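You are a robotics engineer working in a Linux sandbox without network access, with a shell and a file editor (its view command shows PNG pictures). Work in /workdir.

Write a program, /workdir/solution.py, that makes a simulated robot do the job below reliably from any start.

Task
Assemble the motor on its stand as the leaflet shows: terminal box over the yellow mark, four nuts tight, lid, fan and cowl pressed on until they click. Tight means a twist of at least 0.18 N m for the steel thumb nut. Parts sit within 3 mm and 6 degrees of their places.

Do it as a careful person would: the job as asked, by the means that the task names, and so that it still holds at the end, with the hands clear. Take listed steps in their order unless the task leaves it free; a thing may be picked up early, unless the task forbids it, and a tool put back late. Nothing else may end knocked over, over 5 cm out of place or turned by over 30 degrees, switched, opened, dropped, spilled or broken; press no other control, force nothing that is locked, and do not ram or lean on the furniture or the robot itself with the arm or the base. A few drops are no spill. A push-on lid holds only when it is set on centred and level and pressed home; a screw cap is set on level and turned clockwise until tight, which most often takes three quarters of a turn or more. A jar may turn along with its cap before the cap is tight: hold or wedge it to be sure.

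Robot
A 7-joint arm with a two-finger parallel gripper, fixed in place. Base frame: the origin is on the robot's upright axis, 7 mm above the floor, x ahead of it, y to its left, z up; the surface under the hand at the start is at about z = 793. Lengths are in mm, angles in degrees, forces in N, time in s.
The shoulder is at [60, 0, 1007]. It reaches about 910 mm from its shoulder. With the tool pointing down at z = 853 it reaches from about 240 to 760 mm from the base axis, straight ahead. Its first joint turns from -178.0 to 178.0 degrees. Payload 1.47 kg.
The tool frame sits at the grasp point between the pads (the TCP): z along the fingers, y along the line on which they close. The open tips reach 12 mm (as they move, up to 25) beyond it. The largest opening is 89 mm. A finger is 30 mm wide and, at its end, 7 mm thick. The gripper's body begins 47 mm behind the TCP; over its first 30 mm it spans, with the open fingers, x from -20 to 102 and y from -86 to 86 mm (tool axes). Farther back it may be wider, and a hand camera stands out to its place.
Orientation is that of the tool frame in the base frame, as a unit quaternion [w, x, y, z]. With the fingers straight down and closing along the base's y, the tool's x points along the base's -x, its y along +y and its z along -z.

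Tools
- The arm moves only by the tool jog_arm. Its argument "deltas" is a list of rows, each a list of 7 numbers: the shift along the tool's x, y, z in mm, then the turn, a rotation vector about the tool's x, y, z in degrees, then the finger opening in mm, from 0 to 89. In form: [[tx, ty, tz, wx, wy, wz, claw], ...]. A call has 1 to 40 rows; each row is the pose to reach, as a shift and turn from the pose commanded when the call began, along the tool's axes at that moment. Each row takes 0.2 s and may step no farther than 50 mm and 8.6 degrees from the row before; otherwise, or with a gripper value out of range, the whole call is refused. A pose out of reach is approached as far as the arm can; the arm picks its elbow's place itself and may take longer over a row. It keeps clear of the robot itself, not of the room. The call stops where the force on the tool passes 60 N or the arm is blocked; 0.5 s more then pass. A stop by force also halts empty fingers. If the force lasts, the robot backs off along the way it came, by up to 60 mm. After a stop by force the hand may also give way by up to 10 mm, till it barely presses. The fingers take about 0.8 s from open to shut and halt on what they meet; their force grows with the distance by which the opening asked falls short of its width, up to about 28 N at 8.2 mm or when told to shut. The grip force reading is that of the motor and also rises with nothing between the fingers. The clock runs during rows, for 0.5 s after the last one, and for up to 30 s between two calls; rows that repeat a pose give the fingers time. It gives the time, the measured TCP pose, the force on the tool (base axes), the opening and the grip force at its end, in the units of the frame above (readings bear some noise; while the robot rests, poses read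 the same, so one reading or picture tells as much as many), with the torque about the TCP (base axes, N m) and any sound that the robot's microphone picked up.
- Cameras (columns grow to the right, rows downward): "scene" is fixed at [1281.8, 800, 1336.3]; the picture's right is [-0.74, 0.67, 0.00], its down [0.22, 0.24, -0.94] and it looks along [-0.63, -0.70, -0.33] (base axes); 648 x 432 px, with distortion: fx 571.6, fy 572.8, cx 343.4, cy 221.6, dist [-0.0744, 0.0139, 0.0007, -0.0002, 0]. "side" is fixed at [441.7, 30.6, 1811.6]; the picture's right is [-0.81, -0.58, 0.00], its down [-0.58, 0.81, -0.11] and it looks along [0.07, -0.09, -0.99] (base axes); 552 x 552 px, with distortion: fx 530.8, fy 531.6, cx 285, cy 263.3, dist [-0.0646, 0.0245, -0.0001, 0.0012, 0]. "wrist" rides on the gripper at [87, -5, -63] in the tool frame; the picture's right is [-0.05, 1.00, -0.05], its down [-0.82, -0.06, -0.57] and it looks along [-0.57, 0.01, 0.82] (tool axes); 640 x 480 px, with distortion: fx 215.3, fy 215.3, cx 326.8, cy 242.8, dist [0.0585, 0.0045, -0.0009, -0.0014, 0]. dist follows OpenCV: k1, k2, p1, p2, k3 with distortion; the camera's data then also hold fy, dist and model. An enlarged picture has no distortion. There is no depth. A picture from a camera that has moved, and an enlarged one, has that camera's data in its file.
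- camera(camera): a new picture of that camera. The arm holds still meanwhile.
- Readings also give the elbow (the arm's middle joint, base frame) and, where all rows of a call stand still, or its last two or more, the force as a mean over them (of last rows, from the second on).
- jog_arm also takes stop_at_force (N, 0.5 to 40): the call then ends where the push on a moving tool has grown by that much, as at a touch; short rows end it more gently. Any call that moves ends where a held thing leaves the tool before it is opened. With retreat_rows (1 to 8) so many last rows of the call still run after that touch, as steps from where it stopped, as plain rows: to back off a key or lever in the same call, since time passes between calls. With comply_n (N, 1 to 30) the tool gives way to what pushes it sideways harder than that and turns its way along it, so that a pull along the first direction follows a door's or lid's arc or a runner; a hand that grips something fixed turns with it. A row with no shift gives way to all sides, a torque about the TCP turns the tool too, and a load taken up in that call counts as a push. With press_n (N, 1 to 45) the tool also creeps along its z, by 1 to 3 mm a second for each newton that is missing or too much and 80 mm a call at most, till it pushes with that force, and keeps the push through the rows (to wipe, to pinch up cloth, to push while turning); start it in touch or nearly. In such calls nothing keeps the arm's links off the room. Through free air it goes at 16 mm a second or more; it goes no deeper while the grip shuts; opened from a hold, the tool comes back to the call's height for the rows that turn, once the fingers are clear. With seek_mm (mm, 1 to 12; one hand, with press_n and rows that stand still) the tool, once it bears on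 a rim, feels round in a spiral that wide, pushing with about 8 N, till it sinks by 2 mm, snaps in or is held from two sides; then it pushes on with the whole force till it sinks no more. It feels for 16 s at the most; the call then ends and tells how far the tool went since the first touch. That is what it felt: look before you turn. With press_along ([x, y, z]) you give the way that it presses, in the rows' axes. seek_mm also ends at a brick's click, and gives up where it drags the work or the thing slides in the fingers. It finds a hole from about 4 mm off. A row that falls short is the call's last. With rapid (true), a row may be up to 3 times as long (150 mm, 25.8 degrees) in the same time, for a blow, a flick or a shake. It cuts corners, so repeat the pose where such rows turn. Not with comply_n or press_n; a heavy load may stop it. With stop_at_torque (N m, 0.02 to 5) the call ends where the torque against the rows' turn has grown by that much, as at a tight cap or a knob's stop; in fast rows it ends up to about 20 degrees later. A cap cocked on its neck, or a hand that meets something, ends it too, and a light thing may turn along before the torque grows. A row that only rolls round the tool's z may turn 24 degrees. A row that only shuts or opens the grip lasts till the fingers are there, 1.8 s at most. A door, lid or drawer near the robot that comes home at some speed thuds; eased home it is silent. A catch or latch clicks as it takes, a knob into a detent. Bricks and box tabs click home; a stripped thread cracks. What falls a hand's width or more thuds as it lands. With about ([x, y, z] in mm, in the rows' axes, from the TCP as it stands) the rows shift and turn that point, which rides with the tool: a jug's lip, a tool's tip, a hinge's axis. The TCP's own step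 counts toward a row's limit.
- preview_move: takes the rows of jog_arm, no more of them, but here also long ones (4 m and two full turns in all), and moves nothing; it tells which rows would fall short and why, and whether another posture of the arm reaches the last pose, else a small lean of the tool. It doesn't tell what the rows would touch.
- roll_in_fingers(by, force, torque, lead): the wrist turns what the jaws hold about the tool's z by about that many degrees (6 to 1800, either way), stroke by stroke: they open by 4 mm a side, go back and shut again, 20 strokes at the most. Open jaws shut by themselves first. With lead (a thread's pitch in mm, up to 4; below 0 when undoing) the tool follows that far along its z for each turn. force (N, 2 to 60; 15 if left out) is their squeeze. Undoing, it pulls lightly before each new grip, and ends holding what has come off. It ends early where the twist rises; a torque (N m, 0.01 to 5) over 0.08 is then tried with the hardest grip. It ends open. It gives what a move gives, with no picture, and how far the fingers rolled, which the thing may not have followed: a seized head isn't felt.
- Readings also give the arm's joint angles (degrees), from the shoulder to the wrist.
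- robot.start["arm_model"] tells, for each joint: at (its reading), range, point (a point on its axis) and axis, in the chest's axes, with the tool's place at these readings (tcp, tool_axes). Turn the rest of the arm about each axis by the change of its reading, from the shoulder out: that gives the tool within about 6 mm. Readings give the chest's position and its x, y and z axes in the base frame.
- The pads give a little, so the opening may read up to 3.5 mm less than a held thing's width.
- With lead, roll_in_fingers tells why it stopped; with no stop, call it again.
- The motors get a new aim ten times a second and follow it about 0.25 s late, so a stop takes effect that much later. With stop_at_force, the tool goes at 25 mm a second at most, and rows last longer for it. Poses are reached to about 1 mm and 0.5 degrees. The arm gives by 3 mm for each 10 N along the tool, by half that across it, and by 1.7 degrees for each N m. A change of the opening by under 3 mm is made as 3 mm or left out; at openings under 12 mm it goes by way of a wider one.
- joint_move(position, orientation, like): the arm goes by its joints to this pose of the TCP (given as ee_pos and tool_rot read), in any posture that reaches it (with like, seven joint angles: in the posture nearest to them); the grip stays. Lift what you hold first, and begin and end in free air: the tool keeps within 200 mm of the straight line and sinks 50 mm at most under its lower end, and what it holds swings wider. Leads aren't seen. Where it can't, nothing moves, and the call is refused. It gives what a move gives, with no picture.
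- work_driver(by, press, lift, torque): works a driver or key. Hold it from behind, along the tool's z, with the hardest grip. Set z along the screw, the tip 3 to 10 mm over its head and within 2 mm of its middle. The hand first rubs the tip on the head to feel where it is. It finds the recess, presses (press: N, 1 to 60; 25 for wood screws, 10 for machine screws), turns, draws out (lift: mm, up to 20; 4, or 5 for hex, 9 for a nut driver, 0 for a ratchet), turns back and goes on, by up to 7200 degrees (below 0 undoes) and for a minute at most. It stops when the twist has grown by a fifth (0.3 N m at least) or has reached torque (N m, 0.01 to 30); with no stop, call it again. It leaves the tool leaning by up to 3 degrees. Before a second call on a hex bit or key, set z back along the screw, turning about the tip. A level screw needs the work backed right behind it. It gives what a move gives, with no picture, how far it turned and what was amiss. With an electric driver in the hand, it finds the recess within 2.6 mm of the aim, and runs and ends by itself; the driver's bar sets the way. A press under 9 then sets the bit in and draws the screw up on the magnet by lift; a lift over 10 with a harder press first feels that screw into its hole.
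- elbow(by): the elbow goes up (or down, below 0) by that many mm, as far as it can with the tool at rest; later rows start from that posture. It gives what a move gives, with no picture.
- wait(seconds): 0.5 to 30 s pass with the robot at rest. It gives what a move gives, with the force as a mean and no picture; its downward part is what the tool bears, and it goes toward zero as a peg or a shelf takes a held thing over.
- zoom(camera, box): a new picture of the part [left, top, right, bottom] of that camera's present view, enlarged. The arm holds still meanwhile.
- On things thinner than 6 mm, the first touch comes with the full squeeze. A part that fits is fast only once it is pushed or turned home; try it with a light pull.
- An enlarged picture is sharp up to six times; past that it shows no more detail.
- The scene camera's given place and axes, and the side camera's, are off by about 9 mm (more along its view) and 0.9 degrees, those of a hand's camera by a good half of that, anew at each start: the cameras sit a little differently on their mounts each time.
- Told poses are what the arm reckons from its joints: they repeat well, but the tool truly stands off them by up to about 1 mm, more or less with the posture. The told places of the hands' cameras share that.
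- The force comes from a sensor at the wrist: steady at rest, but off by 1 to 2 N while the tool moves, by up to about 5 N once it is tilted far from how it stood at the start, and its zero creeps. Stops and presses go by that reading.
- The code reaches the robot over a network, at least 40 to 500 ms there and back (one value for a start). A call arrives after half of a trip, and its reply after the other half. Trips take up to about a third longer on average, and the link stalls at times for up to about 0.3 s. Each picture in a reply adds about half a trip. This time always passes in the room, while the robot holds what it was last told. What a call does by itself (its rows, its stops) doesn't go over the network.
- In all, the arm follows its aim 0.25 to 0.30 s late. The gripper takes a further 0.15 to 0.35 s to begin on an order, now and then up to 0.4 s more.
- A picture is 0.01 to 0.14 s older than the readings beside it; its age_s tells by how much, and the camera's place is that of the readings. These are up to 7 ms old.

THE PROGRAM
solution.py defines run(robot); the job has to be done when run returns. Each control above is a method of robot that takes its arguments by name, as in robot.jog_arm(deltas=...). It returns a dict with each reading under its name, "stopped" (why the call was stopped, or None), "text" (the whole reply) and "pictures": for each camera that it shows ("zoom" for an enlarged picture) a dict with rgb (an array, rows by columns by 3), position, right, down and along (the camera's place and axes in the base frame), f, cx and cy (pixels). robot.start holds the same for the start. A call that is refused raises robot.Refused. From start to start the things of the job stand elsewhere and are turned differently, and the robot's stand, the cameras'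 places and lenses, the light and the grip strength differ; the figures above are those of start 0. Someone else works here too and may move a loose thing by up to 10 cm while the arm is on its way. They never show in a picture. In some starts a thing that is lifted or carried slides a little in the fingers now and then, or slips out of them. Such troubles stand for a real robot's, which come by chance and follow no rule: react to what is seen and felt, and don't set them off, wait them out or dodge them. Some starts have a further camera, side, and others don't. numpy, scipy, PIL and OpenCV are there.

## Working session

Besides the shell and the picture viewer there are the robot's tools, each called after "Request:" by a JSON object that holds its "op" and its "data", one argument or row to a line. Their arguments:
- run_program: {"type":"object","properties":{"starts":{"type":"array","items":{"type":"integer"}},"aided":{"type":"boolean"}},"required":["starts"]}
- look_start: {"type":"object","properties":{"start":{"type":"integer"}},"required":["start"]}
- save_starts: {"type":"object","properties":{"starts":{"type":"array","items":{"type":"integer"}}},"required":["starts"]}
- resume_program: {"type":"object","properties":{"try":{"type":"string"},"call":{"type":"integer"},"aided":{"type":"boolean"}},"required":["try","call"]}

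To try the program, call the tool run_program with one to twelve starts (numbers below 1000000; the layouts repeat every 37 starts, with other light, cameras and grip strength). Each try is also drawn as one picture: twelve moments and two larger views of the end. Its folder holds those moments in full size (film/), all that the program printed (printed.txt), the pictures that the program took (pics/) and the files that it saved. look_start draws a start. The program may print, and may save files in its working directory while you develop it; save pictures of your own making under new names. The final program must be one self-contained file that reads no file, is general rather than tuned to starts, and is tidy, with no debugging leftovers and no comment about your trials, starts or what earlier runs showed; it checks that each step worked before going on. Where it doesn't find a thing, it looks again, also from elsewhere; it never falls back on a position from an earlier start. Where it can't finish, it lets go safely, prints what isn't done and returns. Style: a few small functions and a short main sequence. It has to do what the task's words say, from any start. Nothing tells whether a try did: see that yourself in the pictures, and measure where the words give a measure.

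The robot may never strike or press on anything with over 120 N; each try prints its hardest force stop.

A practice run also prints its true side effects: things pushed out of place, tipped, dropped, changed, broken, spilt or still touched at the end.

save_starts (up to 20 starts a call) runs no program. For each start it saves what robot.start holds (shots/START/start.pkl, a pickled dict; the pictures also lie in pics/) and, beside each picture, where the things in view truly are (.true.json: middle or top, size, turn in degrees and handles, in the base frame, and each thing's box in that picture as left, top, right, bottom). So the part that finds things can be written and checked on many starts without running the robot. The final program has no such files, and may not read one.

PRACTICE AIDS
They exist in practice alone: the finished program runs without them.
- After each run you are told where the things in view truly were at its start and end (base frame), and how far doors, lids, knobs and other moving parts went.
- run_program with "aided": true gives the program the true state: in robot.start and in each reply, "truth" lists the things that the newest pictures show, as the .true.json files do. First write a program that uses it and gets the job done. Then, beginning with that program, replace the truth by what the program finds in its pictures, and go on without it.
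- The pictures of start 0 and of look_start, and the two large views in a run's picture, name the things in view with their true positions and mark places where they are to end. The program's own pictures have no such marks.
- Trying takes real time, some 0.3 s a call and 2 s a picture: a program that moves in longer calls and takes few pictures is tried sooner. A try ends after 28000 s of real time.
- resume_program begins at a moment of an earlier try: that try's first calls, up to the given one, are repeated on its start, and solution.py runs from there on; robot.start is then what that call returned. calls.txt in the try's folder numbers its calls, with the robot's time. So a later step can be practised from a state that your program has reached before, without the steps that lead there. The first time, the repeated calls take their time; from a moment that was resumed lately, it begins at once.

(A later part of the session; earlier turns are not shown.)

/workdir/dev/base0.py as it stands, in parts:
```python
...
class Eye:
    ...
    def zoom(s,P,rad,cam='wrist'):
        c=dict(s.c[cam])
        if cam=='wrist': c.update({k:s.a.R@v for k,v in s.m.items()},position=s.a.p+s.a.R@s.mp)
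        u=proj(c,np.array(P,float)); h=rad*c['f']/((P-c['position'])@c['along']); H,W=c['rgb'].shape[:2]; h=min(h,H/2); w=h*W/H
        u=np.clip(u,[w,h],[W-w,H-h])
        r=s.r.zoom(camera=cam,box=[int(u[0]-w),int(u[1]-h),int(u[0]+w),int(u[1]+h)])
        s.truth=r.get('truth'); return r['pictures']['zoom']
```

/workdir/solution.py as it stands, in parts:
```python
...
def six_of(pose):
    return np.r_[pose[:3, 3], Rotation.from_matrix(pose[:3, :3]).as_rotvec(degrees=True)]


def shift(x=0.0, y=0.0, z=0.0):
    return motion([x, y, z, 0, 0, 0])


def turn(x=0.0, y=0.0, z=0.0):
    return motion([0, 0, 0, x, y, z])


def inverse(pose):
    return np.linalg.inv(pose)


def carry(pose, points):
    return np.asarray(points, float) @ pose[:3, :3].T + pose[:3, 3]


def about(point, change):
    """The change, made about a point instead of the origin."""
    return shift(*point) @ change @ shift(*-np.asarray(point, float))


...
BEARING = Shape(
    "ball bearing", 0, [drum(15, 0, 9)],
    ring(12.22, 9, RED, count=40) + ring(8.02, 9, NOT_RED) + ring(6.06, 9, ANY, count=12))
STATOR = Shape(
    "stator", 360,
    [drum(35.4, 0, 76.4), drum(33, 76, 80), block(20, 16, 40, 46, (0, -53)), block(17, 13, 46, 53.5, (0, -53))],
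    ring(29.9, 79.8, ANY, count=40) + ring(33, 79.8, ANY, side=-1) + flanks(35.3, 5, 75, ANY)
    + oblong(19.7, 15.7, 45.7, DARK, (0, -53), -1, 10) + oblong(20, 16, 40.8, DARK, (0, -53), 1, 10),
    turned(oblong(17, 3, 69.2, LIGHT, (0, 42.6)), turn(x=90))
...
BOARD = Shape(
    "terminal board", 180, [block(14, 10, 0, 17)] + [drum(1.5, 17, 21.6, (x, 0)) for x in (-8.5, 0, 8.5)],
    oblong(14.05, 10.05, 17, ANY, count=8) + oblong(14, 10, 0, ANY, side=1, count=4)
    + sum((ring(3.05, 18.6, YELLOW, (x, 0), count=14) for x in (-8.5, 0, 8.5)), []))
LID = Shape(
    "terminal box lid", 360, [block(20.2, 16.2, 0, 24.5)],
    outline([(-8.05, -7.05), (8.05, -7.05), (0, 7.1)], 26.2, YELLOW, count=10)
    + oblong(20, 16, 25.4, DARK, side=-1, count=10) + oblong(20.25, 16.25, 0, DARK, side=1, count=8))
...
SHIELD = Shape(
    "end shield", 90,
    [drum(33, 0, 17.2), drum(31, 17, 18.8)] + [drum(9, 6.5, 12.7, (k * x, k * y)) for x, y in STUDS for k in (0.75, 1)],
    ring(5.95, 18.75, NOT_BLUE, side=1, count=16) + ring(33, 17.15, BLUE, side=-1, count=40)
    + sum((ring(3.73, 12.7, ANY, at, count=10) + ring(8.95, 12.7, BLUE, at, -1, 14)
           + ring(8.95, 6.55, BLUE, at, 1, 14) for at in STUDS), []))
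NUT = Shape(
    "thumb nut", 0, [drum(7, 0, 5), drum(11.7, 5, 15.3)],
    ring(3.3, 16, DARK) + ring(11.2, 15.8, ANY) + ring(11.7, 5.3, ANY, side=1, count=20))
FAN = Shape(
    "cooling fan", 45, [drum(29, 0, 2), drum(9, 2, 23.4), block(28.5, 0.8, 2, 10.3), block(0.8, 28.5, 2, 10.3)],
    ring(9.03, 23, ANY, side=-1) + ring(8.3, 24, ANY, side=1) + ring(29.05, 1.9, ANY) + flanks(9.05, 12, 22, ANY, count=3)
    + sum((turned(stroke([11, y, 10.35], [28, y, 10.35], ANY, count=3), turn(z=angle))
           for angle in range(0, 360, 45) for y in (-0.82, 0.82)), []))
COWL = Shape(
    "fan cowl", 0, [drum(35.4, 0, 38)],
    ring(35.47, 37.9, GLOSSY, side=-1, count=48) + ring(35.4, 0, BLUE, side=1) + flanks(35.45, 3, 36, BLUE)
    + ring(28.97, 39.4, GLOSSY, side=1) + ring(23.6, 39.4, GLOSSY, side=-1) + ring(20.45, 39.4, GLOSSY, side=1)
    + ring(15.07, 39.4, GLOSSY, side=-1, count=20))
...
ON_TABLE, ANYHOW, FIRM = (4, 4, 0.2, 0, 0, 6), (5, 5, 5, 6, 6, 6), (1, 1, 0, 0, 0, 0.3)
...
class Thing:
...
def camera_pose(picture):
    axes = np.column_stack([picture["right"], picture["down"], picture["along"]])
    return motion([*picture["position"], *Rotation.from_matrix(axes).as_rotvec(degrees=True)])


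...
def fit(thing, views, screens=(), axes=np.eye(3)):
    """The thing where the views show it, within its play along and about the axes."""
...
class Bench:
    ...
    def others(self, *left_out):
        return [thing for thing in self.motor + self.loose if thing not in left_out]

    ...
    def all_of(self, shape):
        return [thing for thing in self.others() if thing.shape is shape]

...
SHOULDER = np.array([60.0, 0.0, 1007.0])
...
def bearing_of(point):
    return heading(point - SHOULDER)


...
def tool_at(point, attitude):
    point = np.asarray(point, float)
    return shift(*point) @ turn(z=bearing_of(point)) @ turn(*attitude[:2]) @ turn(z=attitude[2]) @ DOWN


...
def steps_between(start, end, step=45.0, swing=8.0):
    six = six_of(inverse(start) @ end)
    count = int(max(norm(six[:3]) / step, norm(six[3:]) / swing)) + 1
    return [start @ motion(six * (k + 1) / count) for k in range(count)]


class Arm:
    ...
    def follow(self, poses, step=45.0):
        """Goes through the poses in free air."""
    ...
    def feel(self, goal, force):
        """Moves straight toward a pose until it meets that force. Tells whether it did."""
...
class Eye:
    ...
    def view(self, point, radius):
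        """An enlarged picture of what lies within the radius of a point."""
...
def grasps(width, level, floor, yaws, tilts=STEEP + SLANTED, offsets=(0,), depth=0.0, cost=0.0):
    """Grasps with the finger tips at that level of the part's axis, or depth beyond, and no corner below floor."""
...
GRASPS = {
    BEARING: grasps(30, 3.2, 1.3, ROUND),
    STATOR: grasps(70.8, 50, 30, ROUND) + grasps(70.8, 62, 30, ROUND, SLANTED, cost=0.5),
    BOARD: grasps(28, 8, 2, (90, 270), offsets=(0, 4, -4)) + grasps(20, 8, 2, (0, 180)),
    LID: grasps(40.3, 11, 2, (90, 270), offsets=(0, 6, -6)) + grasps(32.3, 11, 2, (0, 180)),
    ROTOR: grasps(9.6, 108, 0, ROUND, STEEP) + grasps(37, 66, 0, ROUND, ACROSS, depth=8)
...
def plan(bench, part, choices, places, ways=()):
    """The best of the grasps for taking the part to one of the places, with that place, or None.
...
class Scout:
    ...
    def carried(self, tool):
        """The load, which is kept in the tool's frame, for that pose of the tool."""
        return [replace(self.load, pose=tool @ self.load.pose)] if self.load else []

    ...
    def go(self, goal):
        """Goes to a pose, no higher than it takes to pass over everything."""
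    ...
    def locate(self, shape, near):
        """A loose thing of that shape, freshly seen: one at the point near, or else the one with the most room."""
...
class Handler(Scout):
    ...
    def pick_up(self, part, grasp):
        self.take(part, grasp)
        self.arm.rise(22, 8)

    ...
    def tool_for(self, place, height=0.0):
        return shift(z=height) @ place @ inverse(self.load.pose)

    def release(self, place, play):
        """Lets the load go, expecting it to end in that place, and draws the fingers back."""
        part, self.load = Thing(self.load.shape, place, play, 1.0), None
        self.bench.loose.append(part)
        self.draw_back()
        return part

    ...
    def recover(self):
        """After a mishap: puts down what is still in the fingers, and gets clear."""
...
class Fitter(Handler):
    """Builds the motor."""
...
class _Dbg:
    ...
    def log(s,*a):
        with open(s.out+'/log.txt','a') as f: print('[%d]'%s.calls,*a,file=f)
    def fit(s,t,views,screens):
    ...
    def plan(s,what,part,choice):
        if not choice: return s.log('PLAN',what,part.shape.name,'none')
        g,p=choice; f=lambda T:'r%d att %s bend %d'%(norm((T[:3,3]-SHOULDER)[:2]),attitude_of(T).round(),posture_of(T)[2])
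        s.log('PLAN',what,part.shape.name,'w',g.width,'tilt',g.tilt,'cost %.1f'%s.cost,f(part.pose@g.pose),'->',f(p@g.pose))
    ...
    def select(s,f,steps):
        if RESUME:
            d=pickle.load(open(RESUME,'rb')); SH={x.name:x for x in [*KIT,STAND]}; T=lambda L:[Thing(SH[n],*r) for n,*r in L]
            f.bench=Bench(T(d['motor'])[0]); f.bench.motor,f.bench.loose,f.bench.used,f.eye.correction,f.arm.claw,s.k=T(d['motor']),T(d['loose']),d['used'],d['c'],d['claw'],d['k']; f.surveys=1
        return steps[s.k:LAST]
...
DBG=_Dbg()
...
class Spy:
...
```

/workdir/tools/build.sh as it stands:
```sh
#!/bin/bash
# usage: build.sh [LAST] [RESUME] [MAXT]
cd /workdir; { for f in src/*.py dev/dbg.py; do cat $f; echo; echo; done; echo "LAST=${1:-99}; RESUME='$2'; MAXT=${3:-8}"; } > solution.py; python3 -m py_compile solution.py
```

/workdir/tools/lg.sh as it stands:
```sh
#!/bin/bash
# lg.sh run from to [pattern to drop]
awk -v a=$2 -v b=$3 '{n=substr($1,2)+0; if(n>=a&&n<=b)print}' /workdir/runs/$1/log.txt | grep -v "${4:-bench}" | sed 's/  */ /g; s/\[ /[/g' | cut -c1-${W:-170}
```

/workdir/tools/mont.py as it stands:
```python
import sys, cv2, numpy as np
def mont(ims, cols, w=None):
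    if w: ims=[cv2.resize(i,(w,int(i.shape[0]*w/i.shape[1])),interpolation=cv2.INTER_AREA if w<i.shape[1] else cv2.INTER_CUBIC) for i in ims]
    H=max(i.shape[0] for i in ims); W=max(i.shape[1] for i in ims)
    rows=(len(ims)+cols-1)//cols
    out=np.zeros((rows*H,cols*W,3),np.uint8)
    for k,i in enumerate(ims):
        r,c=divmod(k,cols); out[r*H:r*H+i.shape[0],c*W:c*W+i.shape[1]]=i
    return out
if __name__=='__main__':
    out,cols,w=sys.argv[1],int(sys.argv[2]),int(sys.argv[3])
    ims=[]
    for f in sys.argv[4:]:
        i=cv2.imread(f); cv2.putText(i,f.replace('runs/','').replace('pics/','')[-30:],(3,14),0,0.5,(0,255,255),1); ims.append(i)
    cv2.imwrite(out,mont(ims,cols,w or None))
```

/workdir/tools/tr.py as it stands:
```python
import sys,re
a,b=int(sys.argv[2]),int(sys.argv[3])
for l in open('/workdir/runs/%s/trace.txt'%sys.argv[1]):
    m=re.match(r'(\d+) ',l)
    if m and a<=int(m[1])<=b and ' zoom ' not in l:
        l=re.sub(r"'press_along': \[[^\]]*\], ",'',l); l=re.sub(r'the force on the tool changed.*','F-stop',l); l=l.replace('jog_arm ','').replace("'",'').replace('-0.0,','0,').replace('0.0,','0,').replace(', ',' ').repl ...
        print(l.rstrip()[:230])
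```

View /workdir/tmp/a.jpg

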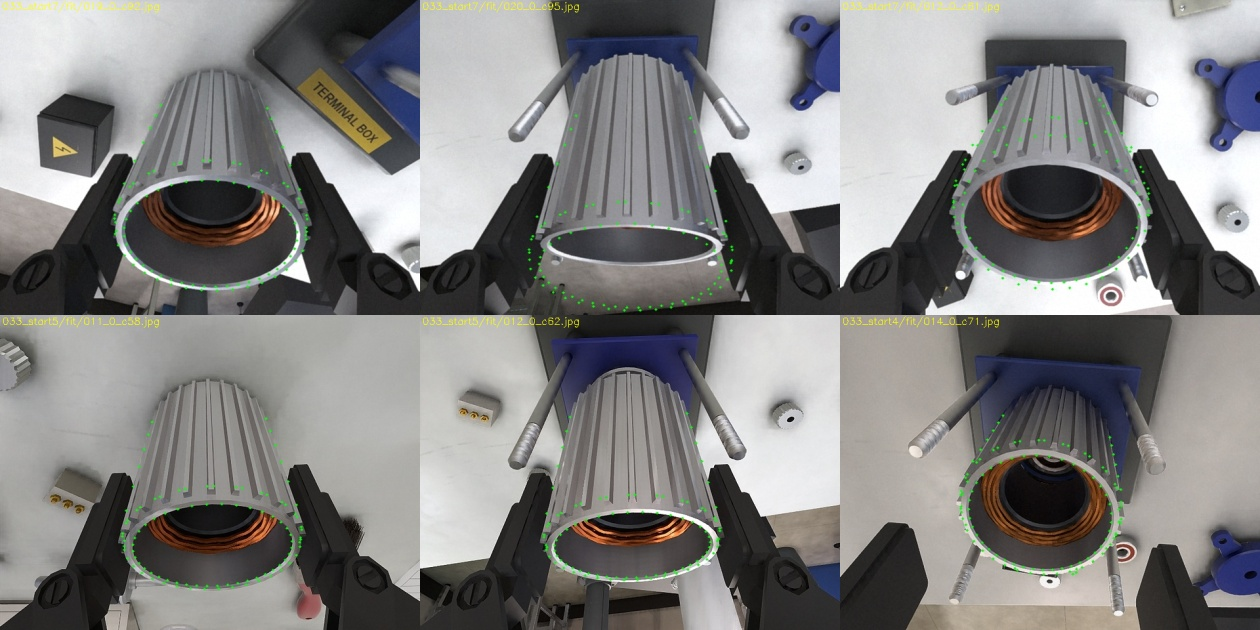

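```bash
cd /workdir && cat > dev/exp2.py <<'EOF'
def run(robot):
    robot=Spy(robot); f=Fitter(robot); DBG.select(f,[]); a=f.arm
    def meas(tag):
        tool=a.pose; e=Thing(STATOR,tool@f.as_gripped,(5,0.3,5,0.3,8,1)); v=f.eye.view(e.middle,e.shape.radius+6)
        s=fit(e,[v],f.bench.others(),tool[:3,:3]); print('   ',tag,six_of(shift(z=-60)@inverse(e.pose)@s.pose@shift(z=60)).round(1),'%.2f'%s.score,a.opening,a.torque)
    for level,yaws in ((50,(90,270)),(38,(90,270)),(56.5,(0,180)),(30,(90,270))):
      try:
        part=f.locate(STATOR,np.zeros(3)); home=part.pose.copy()
        G=grasps(70.8,level,level-1,yaws,(0,))
        c=plan(f.bench,part,G,[part.pose]); print(level,yaws,c is not None)
        if not c: continue
        f.pick_up(part,c[0]); meas('lifted'); robot.wait(seconds=8); meas('waited')
        T=a.aim
        for step,sw in ((15,4),(42,7),(42,7)):
            cs=[T,shift(z=130)@T,about(T[:3,3],turn(z=30*np.sign(a.joints[6])))@shift(-70,0,130)@T,shift(z=130)@T,T]
            a.follow([p for leg in zip(cs,cs[1:]) for p in steps_between(*leg,step,sw)]); meas(step)
        a.feel(f.tool_for(home,-3),3); f.release(home,ON_TABLE)
      except Trouble as t:
        print(t); f.recover()
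EOF
tools/build.sh 99 /workdir/runs/033_start7/$(ls runs/033_start7 | grep st03) 2; cat dev/exp2.py >> solution.py
```

```text
(no output)
```

Request:
{"op": "resume_program", "data": {
  "try": "033_start7",
  "call": 66
}}

```text
start 7: the program ran to its end; ended at 216 s after 29 calls; force stops 0; side effects: none; picture: runs/034_start7/film.png
truly, at the start (base frame, mm): ball bearing middle [473.0, 442.0, 808.0], turned -91.0 degrees; ball bearing middle [410.0, 371.0, 808.0], turned -29.0 degrees; stator middle [658.0, 504.0, 844.0], turned -47.0 degrees; rotor middle [418.0, 89.0, 822.0], turned -12.0 degrees; end shield middle [549.0, 159.0, 813.0], turned 79.0 degrees; terminal board middle [438.0, 287.0, 814.0], turned -6.0 degrees; steel thumb nut middle [731.0, 179.0, 812.0], turned -100.0 degrees; steel thumb nut middle [499.0, 594.0, 812.0], turned -166.0 degrees; steel thumb nut middle [440.0, 222.0, 812.0], turned 47.0 degrees; steel thumb nut middle [762.0, 299.0, 812.0], turned 170.0 degrees; terminal box lid middle [510.0, 516.0, 817.0], turned 176.0 degrees; cooling fan middle [356.0, 113.0, 816.0], turned 61.0 degrees; fan cowl middle [667.0, 50.0, 823.0], turned -89.0 degrees
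truly, at the end (base frame, mm): ball bearing middle [618.0, 333.0, 859.0], turned -72.0 degrees; ball bearing middle [410.0, 371.0, 808.0], turned -29.0 degrees; stator middle [469.0, 426.0, 844.0], turned -39.0 degrees; rotor middle [418.0, 89.0, 822.0], turned -12.0 degrees; end shield middle [549.0, 159.0, 813.0], turned 79.0 degrees; terminal board middle [438.0, 287.0, 814.0], turned -6.0 degrees; steel thumb nut middle [731.0, 179.0, 812.0], turned -100.0 degrees; steel thumb nut middle [499.0, 594.0, 812.0], turned -166.0 degrees; steel thumb nut middle [440.0, 222.0, 812.0], turned 47.0 degrees; steel thumb nut middle [762.0, 299.0, 812.0], turned 170.0 degrees; terminal box lid middle [510.0, 516.0, 817.0], turned 176.0 degrees; cooling fan middle [356.0, 113.0, 816.0], turned 61.0 degrees; fan cowl middle [667.0, 50.0, 823.0], turned -89.0 degrees; motor stand middle [618.0, 333.0, 876.0], turned -117.0 degrees; dusting brush middle [893.0, 598.0, 812.0], turned 164.0 degrees
50 (90, 270) True
something is in the way of the stator
38 (90, 270) True
something is in the way of the stator
56.5 (0, 180) True
the stator has been moved
30 (90, 270) True
something is in the way of the stator
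```

```bash
cd /workdir && tools/lg.sh 034_start7 0 30 xx | head -12;  python3 tools/tr.py 033_start7 62 70 | cut -c1-170; rm -f tmp/a.jpg; python3 tools/mont.py tmp/a.jpg 3 420 $(ls runs/034_start7/fit/*.jpg | head -3)
```

```text
[3] bench leaflet 0.86 shield 0.50 cowl 0.67 fan 0.55 holder 0.60 rotor 0.56 nut 0.68 nut 0.67 nut 0.56 bearing 0.79 board 0.67 nut 0.65 lid 0.74 stator 0.49 missing []
[5] bench leaflet 0.86 shield 0.50 cowl 0.67 fan 0.55 holder 0.60 rotor 0.56 nut 0.68 nut 0.67 nut 0.56 board 0.67 lid 0.74 bearing 0.77 nut 0.68 stator 0.25 missing []
[7] fit001 stator [510.5 463.94 803.54] yaw 176.5 tilt 0.0 score 0.26 see
[12] bench leaflet 0.86 shield 0.50 cowl 0.67 fan 0.55 holder 0.60 rotor 0.56 nut 0.68 nut 0.67 nut 0.56 board 0.67 lid 0.74 bearing 0.79 nut 0.69 stator 0.23 missing []
[14] fit002 stator [504.77 464.55 803.54] yaw 175.6 tilt 0.0 score 0.30 see
[19] bench leaflet 0.86 shield 0.50 cowl 0.67 fan 0.55 holder 0.60 rotor 0.56 nut 0.68 nut 0.67 nut 0.56 board 0.67 lid 0.74 bearing 0.79 nut 0.68 stator 0.27 missing []
[21] fit003 stator [506.25 452.99 803.46] yaw 178.3 tilt 0.0 score 0.21 see
[24] bench leaflet 0.86 shield 0.50 cowl 0.67 fan 0.55 holder 0.60 rotor 0.56 nut 0.68 nut 0.67 nut 0.56 board 0.67 lid 0.74 bearing 0.80 nut 0.66 stator 0.28 missing []
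[26] fit004 stator [503.63 464.73 803.54] yaw 175.6 tilt 0.0 score 0.33 see
62 {force: 20 n: 16 d: [10.3 0.1 -28.2 0 0 0 0.0]} -> 144.2 [611.5 337.5 977.4] F [0.1 0.3 -8.8] [-0.01 0.07 -0.02] o 70.7 27.8 [56 30 -26 82 -6 61 63] {}
63 {n: 25 d: [-178.8 -16.7 5.1 25.1 0.1 -68.9 0.0]} -> 150.2 [468.8 425.3 911.7] F [0.19 0.29 -8.77] [-0.08 0.1 0.01] o 70.7 27.4 [53 14 -8 116 4 30 -4] {}
64 {force: 3 n: 22 d: [-14.7 -0.1 40.4 0 0 0 0.0]} -> 154.8 [468.9 425.1 879.3] F [0.2 0.1 -7.9] [-0.08 0.12 0.01] o 70.7 27.8 [53 17 -7 118 5 26 -5] {stopped in row 19: 
65 {n: 3 d: [0 0 0 0 0 0 78.7]} -> 156.7 [469.0 425.3 879.7] F [0.18 0.18 -1.44] [-0.01 0.05 0.01] o 78.7 0.1 [53 17 -7 118 5 26 -5] {}
66 {n: 5 d: [0 0 -55.0 0 0 0 78.7]} -> 159.2 [456.5 411.5 930.5] F [0.3 0.4 -0.1] [-0.05 0.05 0.0] o 78.7 0.0 [53 9 -7 119 3 32 -4] {}
67 {n: 7 d: [19.5 -5.9 -144.6 -0.3 -5.0 1.1 89.0]} -> 161.7 [430.9 392.5 1073.6] F [-0.17 -0.09 0.21] [-0.05 0.07 0.0] o 88.8 0.1 [53 0 -6 104 0 61 1] {}
69 {n: 8 d: [-20.1 -56.8 78.1 -19.8 0.2 -2.6 89.0]} -> 164.9 [390.2 432.9 993.3] F [0.23 0.38 0.06] [-0.03 0.07 -0.02] o 88.8 0.0 [61 6 0 110 -28 57 28] {}
```

View /workdir/tmp/a.jpg

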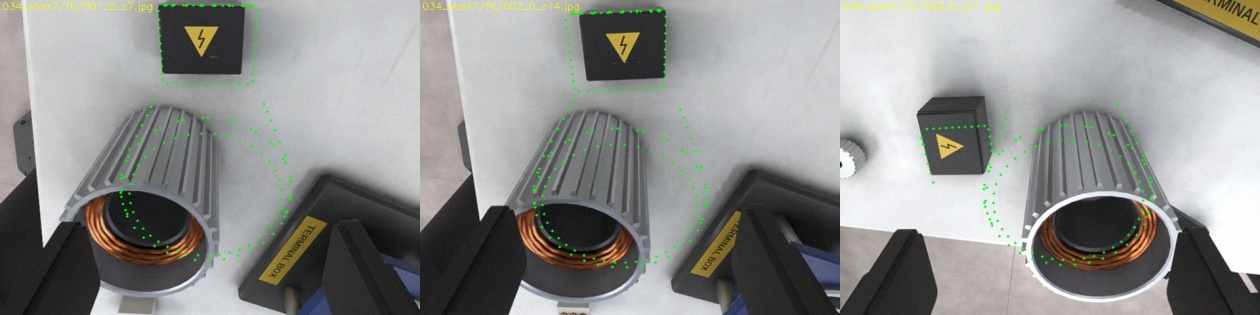

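```bash
cd /workdir && python3 - <<'EOF'
s=open('dev/exp2.py').read()
s=s.replace("    def meas(tag):","    f.bench.all_of(STATOR)[0].pose=shift(469,426,f.bench.level)@turn(z=-39)@shift(0,16.8,0)\n    def meas(tag):")
open('dev/exp2.py','w').write(s)
EOF
tools/build.sh 99 /workdir/runs/033_start7/$(ls runs/033_start7 | grep st03) 2; cat dev/exp2.py >> solution.py
cat > tools/scores.py <<'EOF'
import sys,re,glob,collections,numpy as np
D=collections.defaultdict(list)
for f in sum((glob.glob('/workdir/runs/%s/log.txt'%a) for a in sys.argv[1:]),[]):
    first=True
    for l in open(f):
        m=re.match(r'\[\d+\] fit\d+ (.*?) \[.*score ([-\d.]+) (\w+)',l)
        if m: D[m[1].split()[-1],m[3]].append(float(m[2]))
        if ' bench ' in l and first:
            first=False
            for n,v in re.findall(r'(\w+) (0\.\d+)',l): D[n,'survey'].append(float(v))
for n in sorted({k[0] for k in D}):
    print('%-8s'%n,' | '.join('%s %d:%s'%(k[1][:5],len(v),'/'.join('%d'%(100*x) for x in np.percentile(v,[0,10,50]))) for k,v in sorted(D.items()) if k[0]==n))
EOF
python3 tools/scores.py '033*'
```

```text
bearing  check 20:73/75/79 | revis 2:-7/1/37 | see 39:-5/81/84 | surve 24:69/72/79 | take 40:75/78/80
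board    check 13:51/57/60 | revis 2:69/69/71 | see 18:61/64/68 | surve 12:62/64/69 | take 20:48/51/56
cowl     check 4:56/56/56 | see 12:59/63/65 | surve 12:63/63/67 | take 8:52/52/57
fan      check 4:52/52/53 | see 12:56/57/68 | surve 12:53/53/56 | take 8:44/44/49
holder   see 7:0/0/44 | surve 12:60/61/68
leaflet  surve 12:85/85/86
lid      check 29:28/49/65 | see 43:54/84/88 | surve 12:59/60/72 | take 58:43/63/67
nut      check 19:63/65/74 | see 97:48/55/67 | surve 48:56/60/68 | take 42:62/63/69
rotor    check 14:41/43/48 | revis 36:4/27/52 | see 35:26/38/54 | surve 12:46/47/53 | take 28:22/35/57
shield   check 5:46/48/53 | see 18:7/8/48 | surve 12:47/49/54 | take 10:44/44/45
stand    get_b 12:62/63/67 | see 50:28/38/54 | spot_ 12:56/59/63
stator   check 18:32/36/76 | revis 6:72/72/73 | see 49:21/56/69 | surve 12:68/68/70 | take 40:63/66/75
```

Request:
{"op": "resume_program", "data": {
  "try": "033_start7",
  "call": 66
}}

```text
start 7: the program ran to its end; ended at 332 s after 69 calls; force stops 0; side effects: none; picture: runs/035_start7/film.png
truly, at the start (base frame, mm): ball bearing middle [473.0, 442.0, 808.0], turned -91.0 degrees; ball bearing middle [410.0, 371.0, 808.0], turned -29.0 degrees; stator middle [658.0, 504.0, 844.0], turned -47.0 degrees; rotor middle [418.0, 89.0, 822.0], turned -12.0 degrees; end shield middle [549.0, 159.0, 813.0], turned 79.0 degrees; terminal board middle [438.0, 287.0, 814.0], turned -6.0 degrees; steel thumb nut middle [731.0, 179.0, 812.0], turned -100.0 degrees; steel thumb nut middle [499.0, 594.0, 812.0], turned -166.0 degrees; steel thumb nut middle [440.0, 222.0, 812.0], turned 47.0 degrees; steel thumb nut middle [762.0, 299.0, 812.0], turned 170.0 degrees; terminal box lid middle [510.0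, 516.0, 817.0], turned 176.0 degrees; cooling fan middle [356.0, 113.0, 816.0], turned 61.0 degrees; fan cowl middle [667.0, 50.0, 823.0], turned -89.0 degrees
truly, at the end (base frame, mm): ball bearing middle [618.0, 333.0, 859.0], turned -72.0 degrees; ball bearing middle [410.0, 371.0, 808.0], turned -29.0 degrees; stator middle [482.0, 444.0, 844.0], turned -50.0 degrees; rotor middle [418.0, 89.0, 822.0], turned -12.0 degrees; end shield middle [549.0, 159.0, 813.0], turned 79.0 degrees; terminal board middle [438.0, 287.0, 814.0], turned -6.0 degrees; steel thumb nut middle [731.0, 179.0, 812.0], turned -100.0 degrees; steel thumb nut middle [499.0, 594.0, 812.0], turned -166.0 degrees; steel thumb nut middle [440.0, 222.0, 812.0], turned 47.0 degrees; steel thumb nut middle [762.0, 299.0, 812.0], turned 170.0 degrees; terminal box lid middle [510.0, 516.0, 817.0], turned 176.0 degrees; cooling fan middle [356.0, 113.0, 816.0], turned 61.0 degrees; fan cowl middle [667.0, 50.0, 823.0], turned -89.0 degrees; motor stand middle [618.0, 333.0, 876.0], turned -117.0 degrees; dusting brush middle [893.0, 598.0, 812.0], turned 164.0 degrees
50 (90, 270) True
    lifted [ 0.1 -3.2 -1.4 19.5  0.3 -0.5] 0.74 70.7 [-0.04  0.03 -0.01]
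    waited [ 0.1 -3.1 -1.3 19.5  0.3 -0.5] 0.74 70.7 [-0.04  0.03 -0.01]
    15 [ 0.2 -3.5 -1.3 19.4  0.2 -0.5] 0.73 70.7 [-0.06  0.02  0.  ]
    42 [-0.1 -3.3 -1.8 19.5  0.2 -0.5] 0.75 70.7 [-0.04  0.05  0.  ]
    42 [ 0.  -3.3 -1.4 19.7  0.3 -0.5] 0.73 70.7 [-0.04  0.06  0.  ]
38 (90, 270) True
the stator has been moved
56.5 (0, 180) True
    lifted [ 0.4 -0.2  0.6  0.1 -0.1 -0.1] 0.77 70.7 [-0.02  0.   -0.01]
    waited [ 0.3 -0.1  0.5  0.1 -0.1 -0.1] 0.77 70.7 [-0.02  0.   -0.01]
    15 [ 0.4 -0.2  0.5  0.1 -0.1 -0.2] 0.78 70.7 [-0.02  0.01  0.  ]
    42 [-0.2  0.   0.4  0.1 -0.1 -0.2] 0.79 70.7 [-0.05  0.01 -0.01]
    42 [-0.   0.1  0.4  0.  -0.  -0.2] 0.79 70.7 [-0.02 -0.02 -0.01]
30 (90, 270) True
    lifted [ 0.4  0.5 -2.1  0.8 -0.  -0.1] 0.71 69.6 [-0.04  0.01 -0.01]
    waited [ 0.1  1.7 -1.7  1.   0.1 -0.1] 0.62 69.6 [-0.04  0.01 -0.01]
    15 [ 0.4 -0.  -2.6  0.8  0.  -0.4] 0.71 69.6 [-0.03  0.02 -0.01]
    42 [ 0.   1.1 -1.8  1.4  0.1 -0.3] 0.64 69.6 [-0.02  0.03 -0.01]
    42 [ 0.3  0.1 -1.4  1.4 -0.1 -0.3] 0.71 69.6 [-0.04  0.02 -0.01]
```

```bash
cd /workdir && tools/lg.sh 033_start5 130 182 'xx' | cut -c1-150 | sed 's/bench leaflet.*\(holder [0-9.]*\).*\(rotor [0-9.]*\).*missing/bench \1 \2/' | head -42; rm -f tmp/a.jpg; python3 tools/mont.py tmp/a.jpg 3 420 $(ls runs/033_start5/fit/*_c1{42,53}.jpg) $(ls runs/033_start5/fit/*_c1[78]?.jpg | tail -4)
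```

```text
[132] ! jog_arm {'heard': 'snap'}
[132] pressed [-5.09 -1.72 24.42] [0.2 -0.4 -1.7] snap
[134] STEP 6 install ['rotor'] sim 289 real 758
[136] bench holder 0.66 rotor 0.64 []
[140] fit033 rotor [506.01 400.49 821.09] yaw 138.2 tilt 90.0 score 0.60 revisit
[140] ends [0.51, -0.06]
[140] fit034 rotor [505.98 400.57 821.32] yaw 138.2 tilt 90.0 score 0.61 revisit
[140] sits? rotor [-103.2 107.94 -3.11] tilt 90.0 yaw 0.0 score 0.61
[140] PLAN seat on stand rotor none
[140] sits? rotor [65.26 246.16 13.48] tilt 90.0 yaw 0.0 score 0.61
[140] PLAN seat on rotor holder rotor w 37 tilt 45 cost 12.6 r614 att [-43. 12. -105.] bend 89 -> r559 att [-39. 22. 61.] bend 98
[142] fit035 rotor [514.66 406.57 821.27] yaw 138.2 tilt 90.0 score 0.59 see
[142] TROUBLE step 6 call 142: the rotor has been moved <install put_on fetch stand_rotor_up put_on fetch pick_up take reach_for> 
[143] STEP 6 install ['rotor'] sim 308 real 772
[147] bench holder 0.66 rotor 0.61 []
[151] fit036 rotor [514.68 406.68 821. ] yaw 138.1 tilt 90.0 score 0.56 revisit
[151] ends [0.45, -0.07]
[151] fit037 rotor [514.67 406.67 820.9 ] yaw 138.1 tilt 90.0 score 0.56 revisit
[151] sits? rotor [-106.07 118.16 -3.52] tilt 90.0 yaw 0.0 score 0.56
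[151] PLAN seat on stand rotor none
[151] sits? rotor [75.88 246.34 13.06] tilt 90.0 yaw 0.0 score 0.56
[151] PLAN seat on rotor holder rotor w 37 tilt 45 cost 12.6 r625 att [-44. 11. -105.] bend 90 -> r559 att [-39. 22. 61.] bend 98
[153] fit038 rotor [507.03 401.12 820.9 ] yaw 139.6 tilt 90.0 score 0.26 see
[153] TROUBLE step 6 call 153: the rotor has been moved <install put_on fetch stand_rotor_up put_on fetch pick_up take reach_for> 
[154] STEP 6 install ['rotor'] sim 331 real 789
[158] bench holder 0.66 rotor 0.41 []
[162] fit039 rotor [498.72 395.68 821.1 ] yaw 138.0 tilt 90.0 score 0.58 revisit
[162] ends [0.48, -0.05]
[162] fit040 rotor [498.72 395.7 821.2 ] yaw 138.0 tilt 90.0 score 0.57 revisit
[162] sits? rotor [-101.01 99.47 -3.22] tilt 90.0 yaw 0.0 score 0.57
[162] PLAN seat on stand rotor none
[162] sits? rotor [56.51 246.21 13.36] tilt 90.0 yaw 0.0 score 0.57
[162] PLAN seat on rotor holder rotor w 37 tilt 45 cost 12.6 r606 att [-43. 12. -105.] bend 88 -> r559 att [-39. 22. 61.] bend 98
[164] fit041 rotor [496.68 394.1 821.13] yaw 138.1 tilt 90.0 score 0.59 see
[168] fit042 rotor [496.93 394.1 821.13] yaw 138.3 tilt 90.0 score 0.60 take
[168] fit043 rotor [496.76 394.38 819.97] yaw 124.7 tilt 89.8 score 0.60 take
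[168] took rotor opening 36.5 off [0.24 0.45 -0.41 0.32 -0.08 -0.1 ]
[171] fit044 rotor [589.52 158.89 863.18] yaw -100.8 tilt 0.4 score 0.59 check_load
[171] slid 0.28 [0.26 -0.18 0.17 0.02 -0.14 -0.02] opening 36.5
[172] fit045 rotor holder [589.92 159.58 802.34] yaw 34.1 tilt 0.0 score 0.66 see
[172] base moved [-0.55 -0.39 0. 0. 0. -0. ]
[174] gap 0.0 [0. 2.6 1. ] [0.56 0.66]
```

View /workdir/tmp/a.jpg

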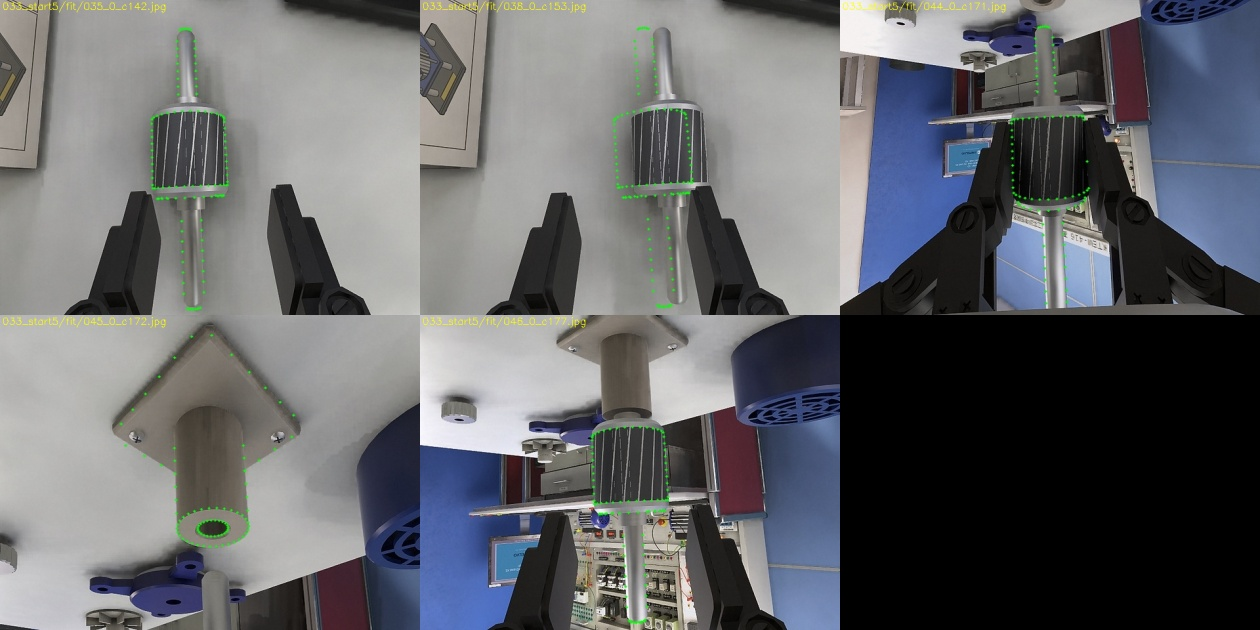

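```bash
cd /workdir && tools/lg.sh 033_start5 177 190 'xx' | cut -c1-190 | head; grep -h "fit.* rotor \[.*tilt [0-9]\..*\(revisit\|see\)" runs/033*/log.txt | sed 's/.*tilt/tilt/' | tr '\n' ';' | sed 's/tilt //g; s/score //g'; echo; tools/lg.sh 033_start10 196 213 | cut -c1-150;  python3 tools/tr.py 033_start10 201 210 | cut -c1-150; python3 tools/tr.py 033_start1 73 78 | cut -c1-330; grep "^76 " runs/033_start1/trace.txt | cut -c150-500; tail -1 runs/033_start10/trace.txt | cut -c1-400
```

```text
[177] fit046 rotor [589.73 159.86 808.06] yaw -100.9 tilt 0.6 score 0.52 see
[177] sits? rotor [0. 0.33 0.22] tilt 0.6 yaw 0.0 score 0.52
[177] sits? rotor [0. 0.33 0.22] tilt 0.6 yaw 0.0 score 0.52
[181] bench leaflet 0.86 holder 0.66 nut 0.66 nut 0.46 bearing 0.82 shield 0.60 cowl 0.70 fan 0.67 nut 0.65 nut 0.66 missing ['rotor']
0.3 0.62 see;0.1 0.57 revisit;0.1 0.57 revisit;0.1 0.66 see;0.3 0.50 see;0.0 0.54 see;0.3 0.62 see;0.4 0.58 revisit;0.4 0.58 revisit;0.4 0.71 see;0.5 0.54 see;0.0 0.52 see;0.4 0.61 see;0.3 0.58 revisit;0.3 0.58 revisit;0.3 0.69 see;0.7 0.59 see;0.0 0.52 see;0.3 0.71 see;0.1 0.66 revisit;0.1 0.66 revisit;0.1 0.70 see;0.3 0.44 see;0.0 0.38 see;0.4 0.68 see;0.1 0.41 revisit;0.1 0.40 revisit;0.1 0.64 see;0.1 0.39 see;0.0 0.36 see;0.6 0.52 see;0.1 0.49 see;0.1 0.49 revisit;0.0 0.50 revisit;0.0 0.69 see;0.7 0.58 see;0.0 0.52 see;
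[203] pressed [0.89 1.7 24.61] [-0.9 -1.7 -43.5] None
[207] fit049 ball bearing [308.03 487.66 913.27] yaw 24.5 tilt 0.1 score -0.05 see
[207] sits? ball bearing [0.49 0.52 -0.23] tilt 0.1 yaw 0.0 score -0.05
[213] fit050 ball bearing [307.92 487.46 914.03] yaw 24.5 tilt 0.2 score -0.07 revisit
[213] TROUBLE step 7 call 213: the ball bearing is not on its seat <install put_on> 
201 {n: 4 d: [0.1 -0.4 5.8 0.1 -0.1 0 0.0]} -> 452.9 [308.7 486.5 948.8] F [1.41 0.27 24.39] [0.04 0.08 0.01] o 28.5 23.3 [67 16 -5 100 2 64 -38] {}
202 {n: 4 d: [0 0.7 5.6 -0.2 -0.1 0 0.0]} -> 454.6 [309.3 486.9 947.8] F [-0.18 -0.8 29.11] [0.03 0.06 0.02] o 28.5 22.6 [67 15 -5 101 2 63 -38] {}
203 {n: 4 d: [-0.3 -0.6 6.0 0 -0.3 0 0.0]} -> 456.3 [308.7 486.2 938.5] F [1.09 1.0 25.71] [0.03 0.09 0.02] o 28.8 22.0 [67 16 -4 102 1 62 -37] {}
204 {n: 5 d: [4.6 3.3 -20.7 -1.1 1.8 0.1 0.0]} -> 458.2 [309.0 486.5 938.6] F [0.6 -0.6 0.8] [-0.02 0.07 0.01] o 28.5 22.5 [67 16 -4 102 1 63 -38] {}
205 {n: 3 d: [0 0 0 0 0 0 36.5]} -> 460.1 [308.9 486.7 938.5] F [0.44 -0.02 0.32] [0.06 0.09 0.03] o 36.0 0.1 [67 16 -4 102 1 62 -38] {}
206 {n: 5 d: [0 0 -55.0 0 0 0 36.5]} -> 462.0 [308.6 486.2 994.1] F [0.5 -0.2 0.6] [0.01 0.09 0.0] o 36.3 0.1 [66 14 -4 95 1 71 -37] {}
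208 {n: 13 d: [-50.2 -36.7 -143.4 -4.7 14.5 36.5 89.0]} -> 466.7 [280.5 430.2 1137.4] F [-0.13 -1.11 0.67] [0.07 0.03 0.02] o 88.8 0.0 [65 -10 -2 105 
210 {n: 8 d: [-19.9 -56.3 66.9 -19.9 0.2 -2.6 89.0]} -> 470.4 [229.4 454.4 1067.6] F [-0.56 -0.04 -0.17] [0.01 -0.08 0.01] o 88.8 0.0 [72 -7 8 113 -25
73 {n: 5 d: [0 0 -55.0 0 0 0 78.3]} -> 183.6 [51.3 380.1 937.2] F [0.1 0.1 -0.1] [0 0 0.0] o 78.5 0.0 [74 -16 17 138 5 57 -3] {}
74 {n: 9 d: [-63.9 -2.6 -133.7 0.2 14.9 -1.6 89.0]} -> 186.5 [47.7 315.7 1071.3] F [-0.17 -0.23 -0.08] [0.01 -0.05 -0.01] o 88.8 0.0 [78 -46 10 141 9 70 -8] {}
76 {n: 8 d: [-20.1 -56.0 73.2 -19.7 0.2 -2.7 89.0]} -> 190.4 [-1.7 314.4 995.5] F [-0.2 0.1 -0.5] [0.02 -0.07 -0.02] o 88.8 0.0 [147 -42 -25 147 -41 75 48] {out of reach approached as far as the arm can: "row 6 (row 6: the arm wou
77 {n: 5 d: [0 0 -55.0 0 0 0 89.0]} -> 192.1 [-8.2 308.6 1014.3] F [-0.2 -0.1 -0.6] [0.04 -0.07 -0.01] o 88.8 0.2 [175 -54 -39 142 -52 94 61] {out of reach approached as far as the arm can: "row 2 (row 2: the arm would meet the ro
78 {n: 3 d: [20 23.9 -73.7 0 0 0 89.0]} -> 193.0 [-8.1 308.7 1014.1] F [-0.3 0 -0.6] [0.04 -0.08 -0.02] o 88.8 0.1 [175 -54 -39 142 -52 94 61] {out of reach approached as far as the arm can: "row 1 (row 1: the arm would meet the r
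0.0 [147, -42, -25, 147, -41, 75, 48] {'out of reach, approached as far as the arm can': "row 6 (row 6: the arm would meet the robot's body; short by 6.0 mm and 2.0 degrees)"}
570 jog_arm {'n': 3, 'd': [20.7, -0.1, -77.3, 0.0, -0.0, 0.0, 89.0]} -> 1160.6 [-38.5, 356.4, 1242.6] F [1.0, 0.1, 0.8] [-0.08, 0.16, 0.03] o 88.8 0.1 [89, -26, 10, 100, 6, 91, -6] {'out of reach, approached as far as the arm can': "row 2 (row 2: the arm would meet the robot's body; short by 26.0 mm and 0.0 degrees)"}
```

```bash
cd /workdir && tools/lg.sh 033_start12 250 300 'bench\|STEP\|take$' | cut -c1-150; python3 tools/tr.py 033_start12 258 259 | cut -c1-150;  python3 tools/tr.py 033_start12 268 272 | cut -c1-190; rm -f tmp/a.jpg; python3 tools/mont.py tmp/a.jpg 3 420 $(ls runs/033_start12/fit/*_c{256,266,270,279}.jpg) runs/033_start12/fit/*_c449.jpg; grep twists runs/033_start4/log.txt | sed 's/  */ /g; s/\] \[.*/]/; s/twists//; s/0\././g' | head -28 | tr '\n' ' '
```

```text
[250] fit062 end shield [342.64 426.42 914.63] yaw 36.7 tilt 0.1 score 0.47 see
[250] sits? end shield [-0.35 -0.33 -0.71] tilt 0.1 yaw -0.2 score 0.47
[250] sits? end shield [-0.35 -0.33 -0.71] tilt 0.1 yaw -0.2 score 0.47
[254] PLAN seat on stand thumb nut w 23.7 tilt 0 cost 0.2 r375 att [-0. -0. -1.] bend 36 -> r536 att [-0. 0. -45.] bend 66
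[256] fit063 thumb nut [404.85 147.62 793.94] yaw 6.9 tilt 0.0 score 0.54 see
[259] TROUBLE step 9 call 259: the fingers missed the thumb nut <run_nut_on fetch pick_up take> 
[264] PLAN seat on stand thumb nut w 23.7 tilt 0 cost 0.2 r596 att [-0. -0. -1.] bend 51 -> r536 att [-0. 0. -45.] bend 66
[266] fit064 thumb nut [52.43 595.93 794.04] yaw 0.0 tilt 0.0 score 0.58 see
[270] took thumb nut opening 23.5 off [-0.1 0.25 -0.17 0.24 0.08 -0.01]
[272] ! jog_arm {'heard': 'thud', 'stopped in row 20': 'the held thing left the tool; the commanded pose is now the measured one'}
[272] TROUBLE step 9 call 272: a part slipped out of the fingers <run_nut_on insert line_up go follow send> est position: [0.2, 0.0, 1007.0]
[277] PLAN seat on stand thumb nut w 23.7 tilt 0 cost 0.2 r431 att [-0. -0. 6.] bend 38 -> r536 att [-0. 0. -45.] bend 66
[279] fit067 thumb nut [432. 217.73 794.01] yaw 6.9 tilt 0.0 score 0.57 see
[283] took thumb nut opening 23.1 off [-0.07 -0.02 -0.14 0.22 0.07 0.07]
[285] ! jog_arm {'stopped in row 8': 'the held thing left the tool; the commanded pose is now the measured one'}
[285] TROUBLE step 9 call 285: a part slipped out of the fingers <run_nut_on insert line_up go follow send> 0, -130.0]
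[290] PLAN seat on stand thumb nut w 23.7 tilt 0 cost 0.2 r446 att [-0. -0. -6.] bend 39 -> r536 att [-0. 0. -45.] bend 66
[292] fit070 thumb nut [428.74 252.03 794.02] yaw 13.7 tilt 0.0 score 0.54 see
[296] took thumb nut opening 23.5 off [-0.3 -0.06 0.05 0.03 -0.11 0.08]
[300] fit073 thumb nut [396.98 420.14 954.46] yaw -168.3 tilt 0.0 score 0.73 check_load
[300] slid 0.38 [-0.87 -0.52 -0.75 0.01 0.15 -0.02] opening 23.5
258 {force: 7 n: 24 d: [0 0.1 47.9 0 -0.1 -0.1 31.7]} -> 550.0 [404.7 147.5 827.6] F [-0.1 -0.1 -0.8] [0.01 -0.02 0.01] o 31.2 0.1 [41 -4 -18 147 -2 3
259 {n: 3 d: [0 0 0 0 0 0 0.0]} -> 552.0 [404.7 147.4 827.6] F [-0.1 -0.08 -0.72] [0.02 -0.02 0.01] o 0.0 21.2 [41 -4 -18 147 -2 37 3] {}
268 {force: 7 n: 25 d: [0.1 0.2 48.1 -0.1 0 0 31.7]} -> 574.0 [52.2 595.9 826.9] F [-0.1 0 -0.6] [0 -0.02 0.01] o 31.2 0.0 [81 34 12 95 -9 52 6] {}
269 {n: 3 d: [0 0 0 0 0 0 0.0]} -> 575.9 [52.2 596.1 827.3] F [-0.14 0.05 -0.44] [0.01 -0.03 0.01] o 23.5 28.2 [81 34 12 95 -9 52 6] {}
271 {n: 5 d: [0 0 -22.0 0 0 0 0.0]} -> 578.2 [52.3 596.2 850.0] F [0 -0.3 -0.6] [0.04 -0.01 0.0] o 23.5 28.1 [81 32 12 94 -8 55 6] {}
272 {n: 30 d: [-177.4 342.4 -139.2 -0.2 0.3 -116.8 0.0]} -> 583.0 [283.8 475.2 964.8] F [-0.3 0 -0.4] [-0.01 -0.04 -0.01] o 0.0 21.7 [44 11 22 104 -5 65 -102] {heard: thud stopped in row 20:
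[411]  206 [ . . .02 .02 -.02 -.03 .02 .02 .02 .04 .13] [432]  122 [ .02 -.01 .03 .01 .07 .06 .06 .07 .08 .08 .11] [453]  178 [ .01 .01 .02 . . -.01 -.02 -.01 .06 .09 .15] [474]  164 [.02 .02 .03 .03 .02 .02 .02 .08 .08 .09 .16] [483]  6 [.29] [501]  62 [.01 .08 .09 .07 .17 .2 .24 .29] [512]  24 [.08 .18 .22 .31] [526]  42 [.16 .24 .25 .17 .07 .23 .33] [534]  6 [.32] [542]  6 [.28] [553]  24 [.24 .14 .09 .31] [562]  12 [.09 .3 ] [570]  6 [.31] [578]  6 [.29] [589]  24 [.23 .13 .07 .28] [598]  12 [.08 .3 ] [606]  6 [.29] [615]  12 [.25 .35] [626]  24 [.23 .17 .08 .26] [636]  18 [.09 .23 .34] [644]  6 [.31] [653]  12 [.11 .27] [667]  56 [.24 .16 .03 .19 .1 .09 .31] [677]  18 [.13 .17 .39] [686]  6 [.31] [695]  12 [.1 .27] [703]  6 [.25] [711]  6 [.13] 
```

View /workdir/tmp/a.jpg

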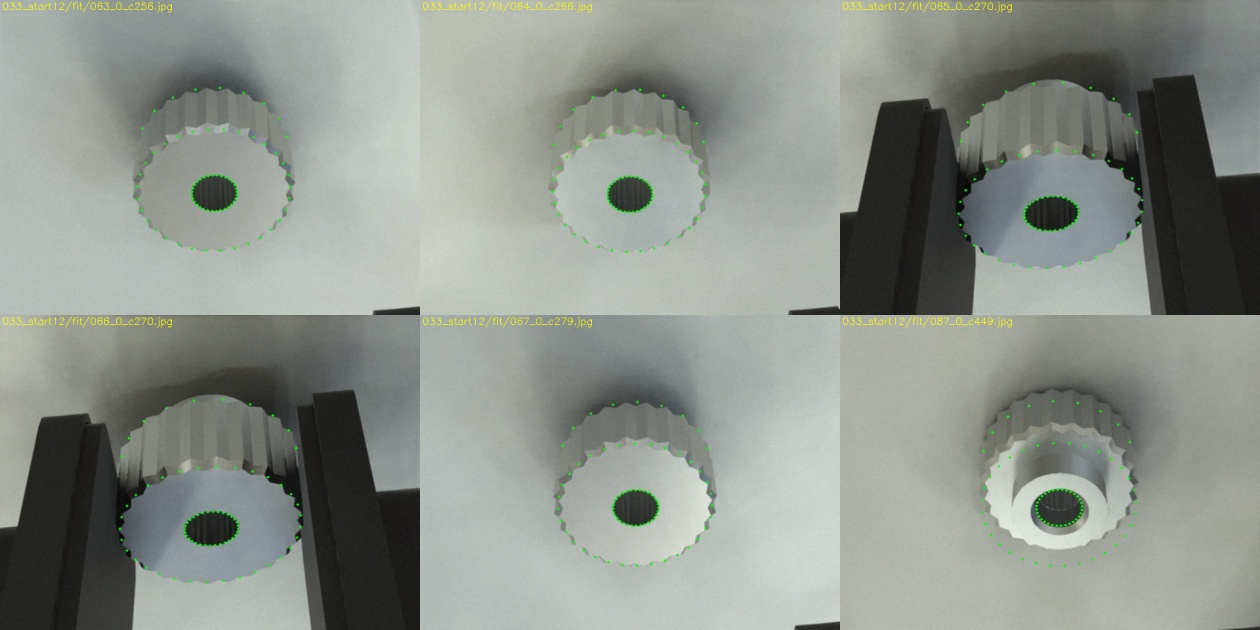

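```bash
cd /workdir && cat > dev/exp2.py <<'EOF'
def run(robot):
    robot=Spy(robot); f=Fitter(robot); DBG.select(f,[]); a=f.arm
    sc=robot.camera(camera='scene')['pictures']['scene']; C=camera_pose(sc); out={}
    for shape in (BEARING,NUT,BOARD,LID,FAN,COWL,SHIELD):
      try:
        part=f.locate(shape,np.zeros(3)); home=part.pose.copy()
        c=plan(f.bench,part,GRASPS[shape],[part.pose]); f.pick_up(part,c[0]); b=bearing_of(C[:3,3])
        P=SHOULDER+carry(turn(z=b),[600,0,170]); f.go(tool_at(P,[0,-30,0]))
        for lean in (105,72):
            a.follow([tool_at(SHOULDER+carry(turn(z=b),[700,0,230]),[0,-lean,0])]); t=f.carried(a.pose)[0]
            s=carry(inverse(C),t.middle); u=s[:2]/s[2]*sc['f']+[sc['cx'],sc['cy']]; h=(shape.radius+22)*sc['f']/s[2]
            p=robot.zoom(camera='scene',box=[int(x) for x in (u[0]-1.5*h,u[1]-h,u[0]+1.5*h,u[1]+h)])['pictures']['zoom']
            out[shape.name,lean]=(p,t.pose)
        a.follow([tool_at(P,[0,-30,0])]); f.go(f.tool_for(home,20)); a.feel(f.tool_for(home,-3),3); f.release(home,ON_TABLE)
      except Trouble as t:
        print(t,a.text[-300:]); break
    pickle.dump(out,open('under.pkl','wb'))
EOF
ls runs/033_start9 | grep st02; tools/build.sh 99 /workdir/runs/033_start9/$(ls runs/033_start9 | grep st02) 2; cat dev/exp2.py >> solution.py
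```

```text
st02_c33.pkl
```

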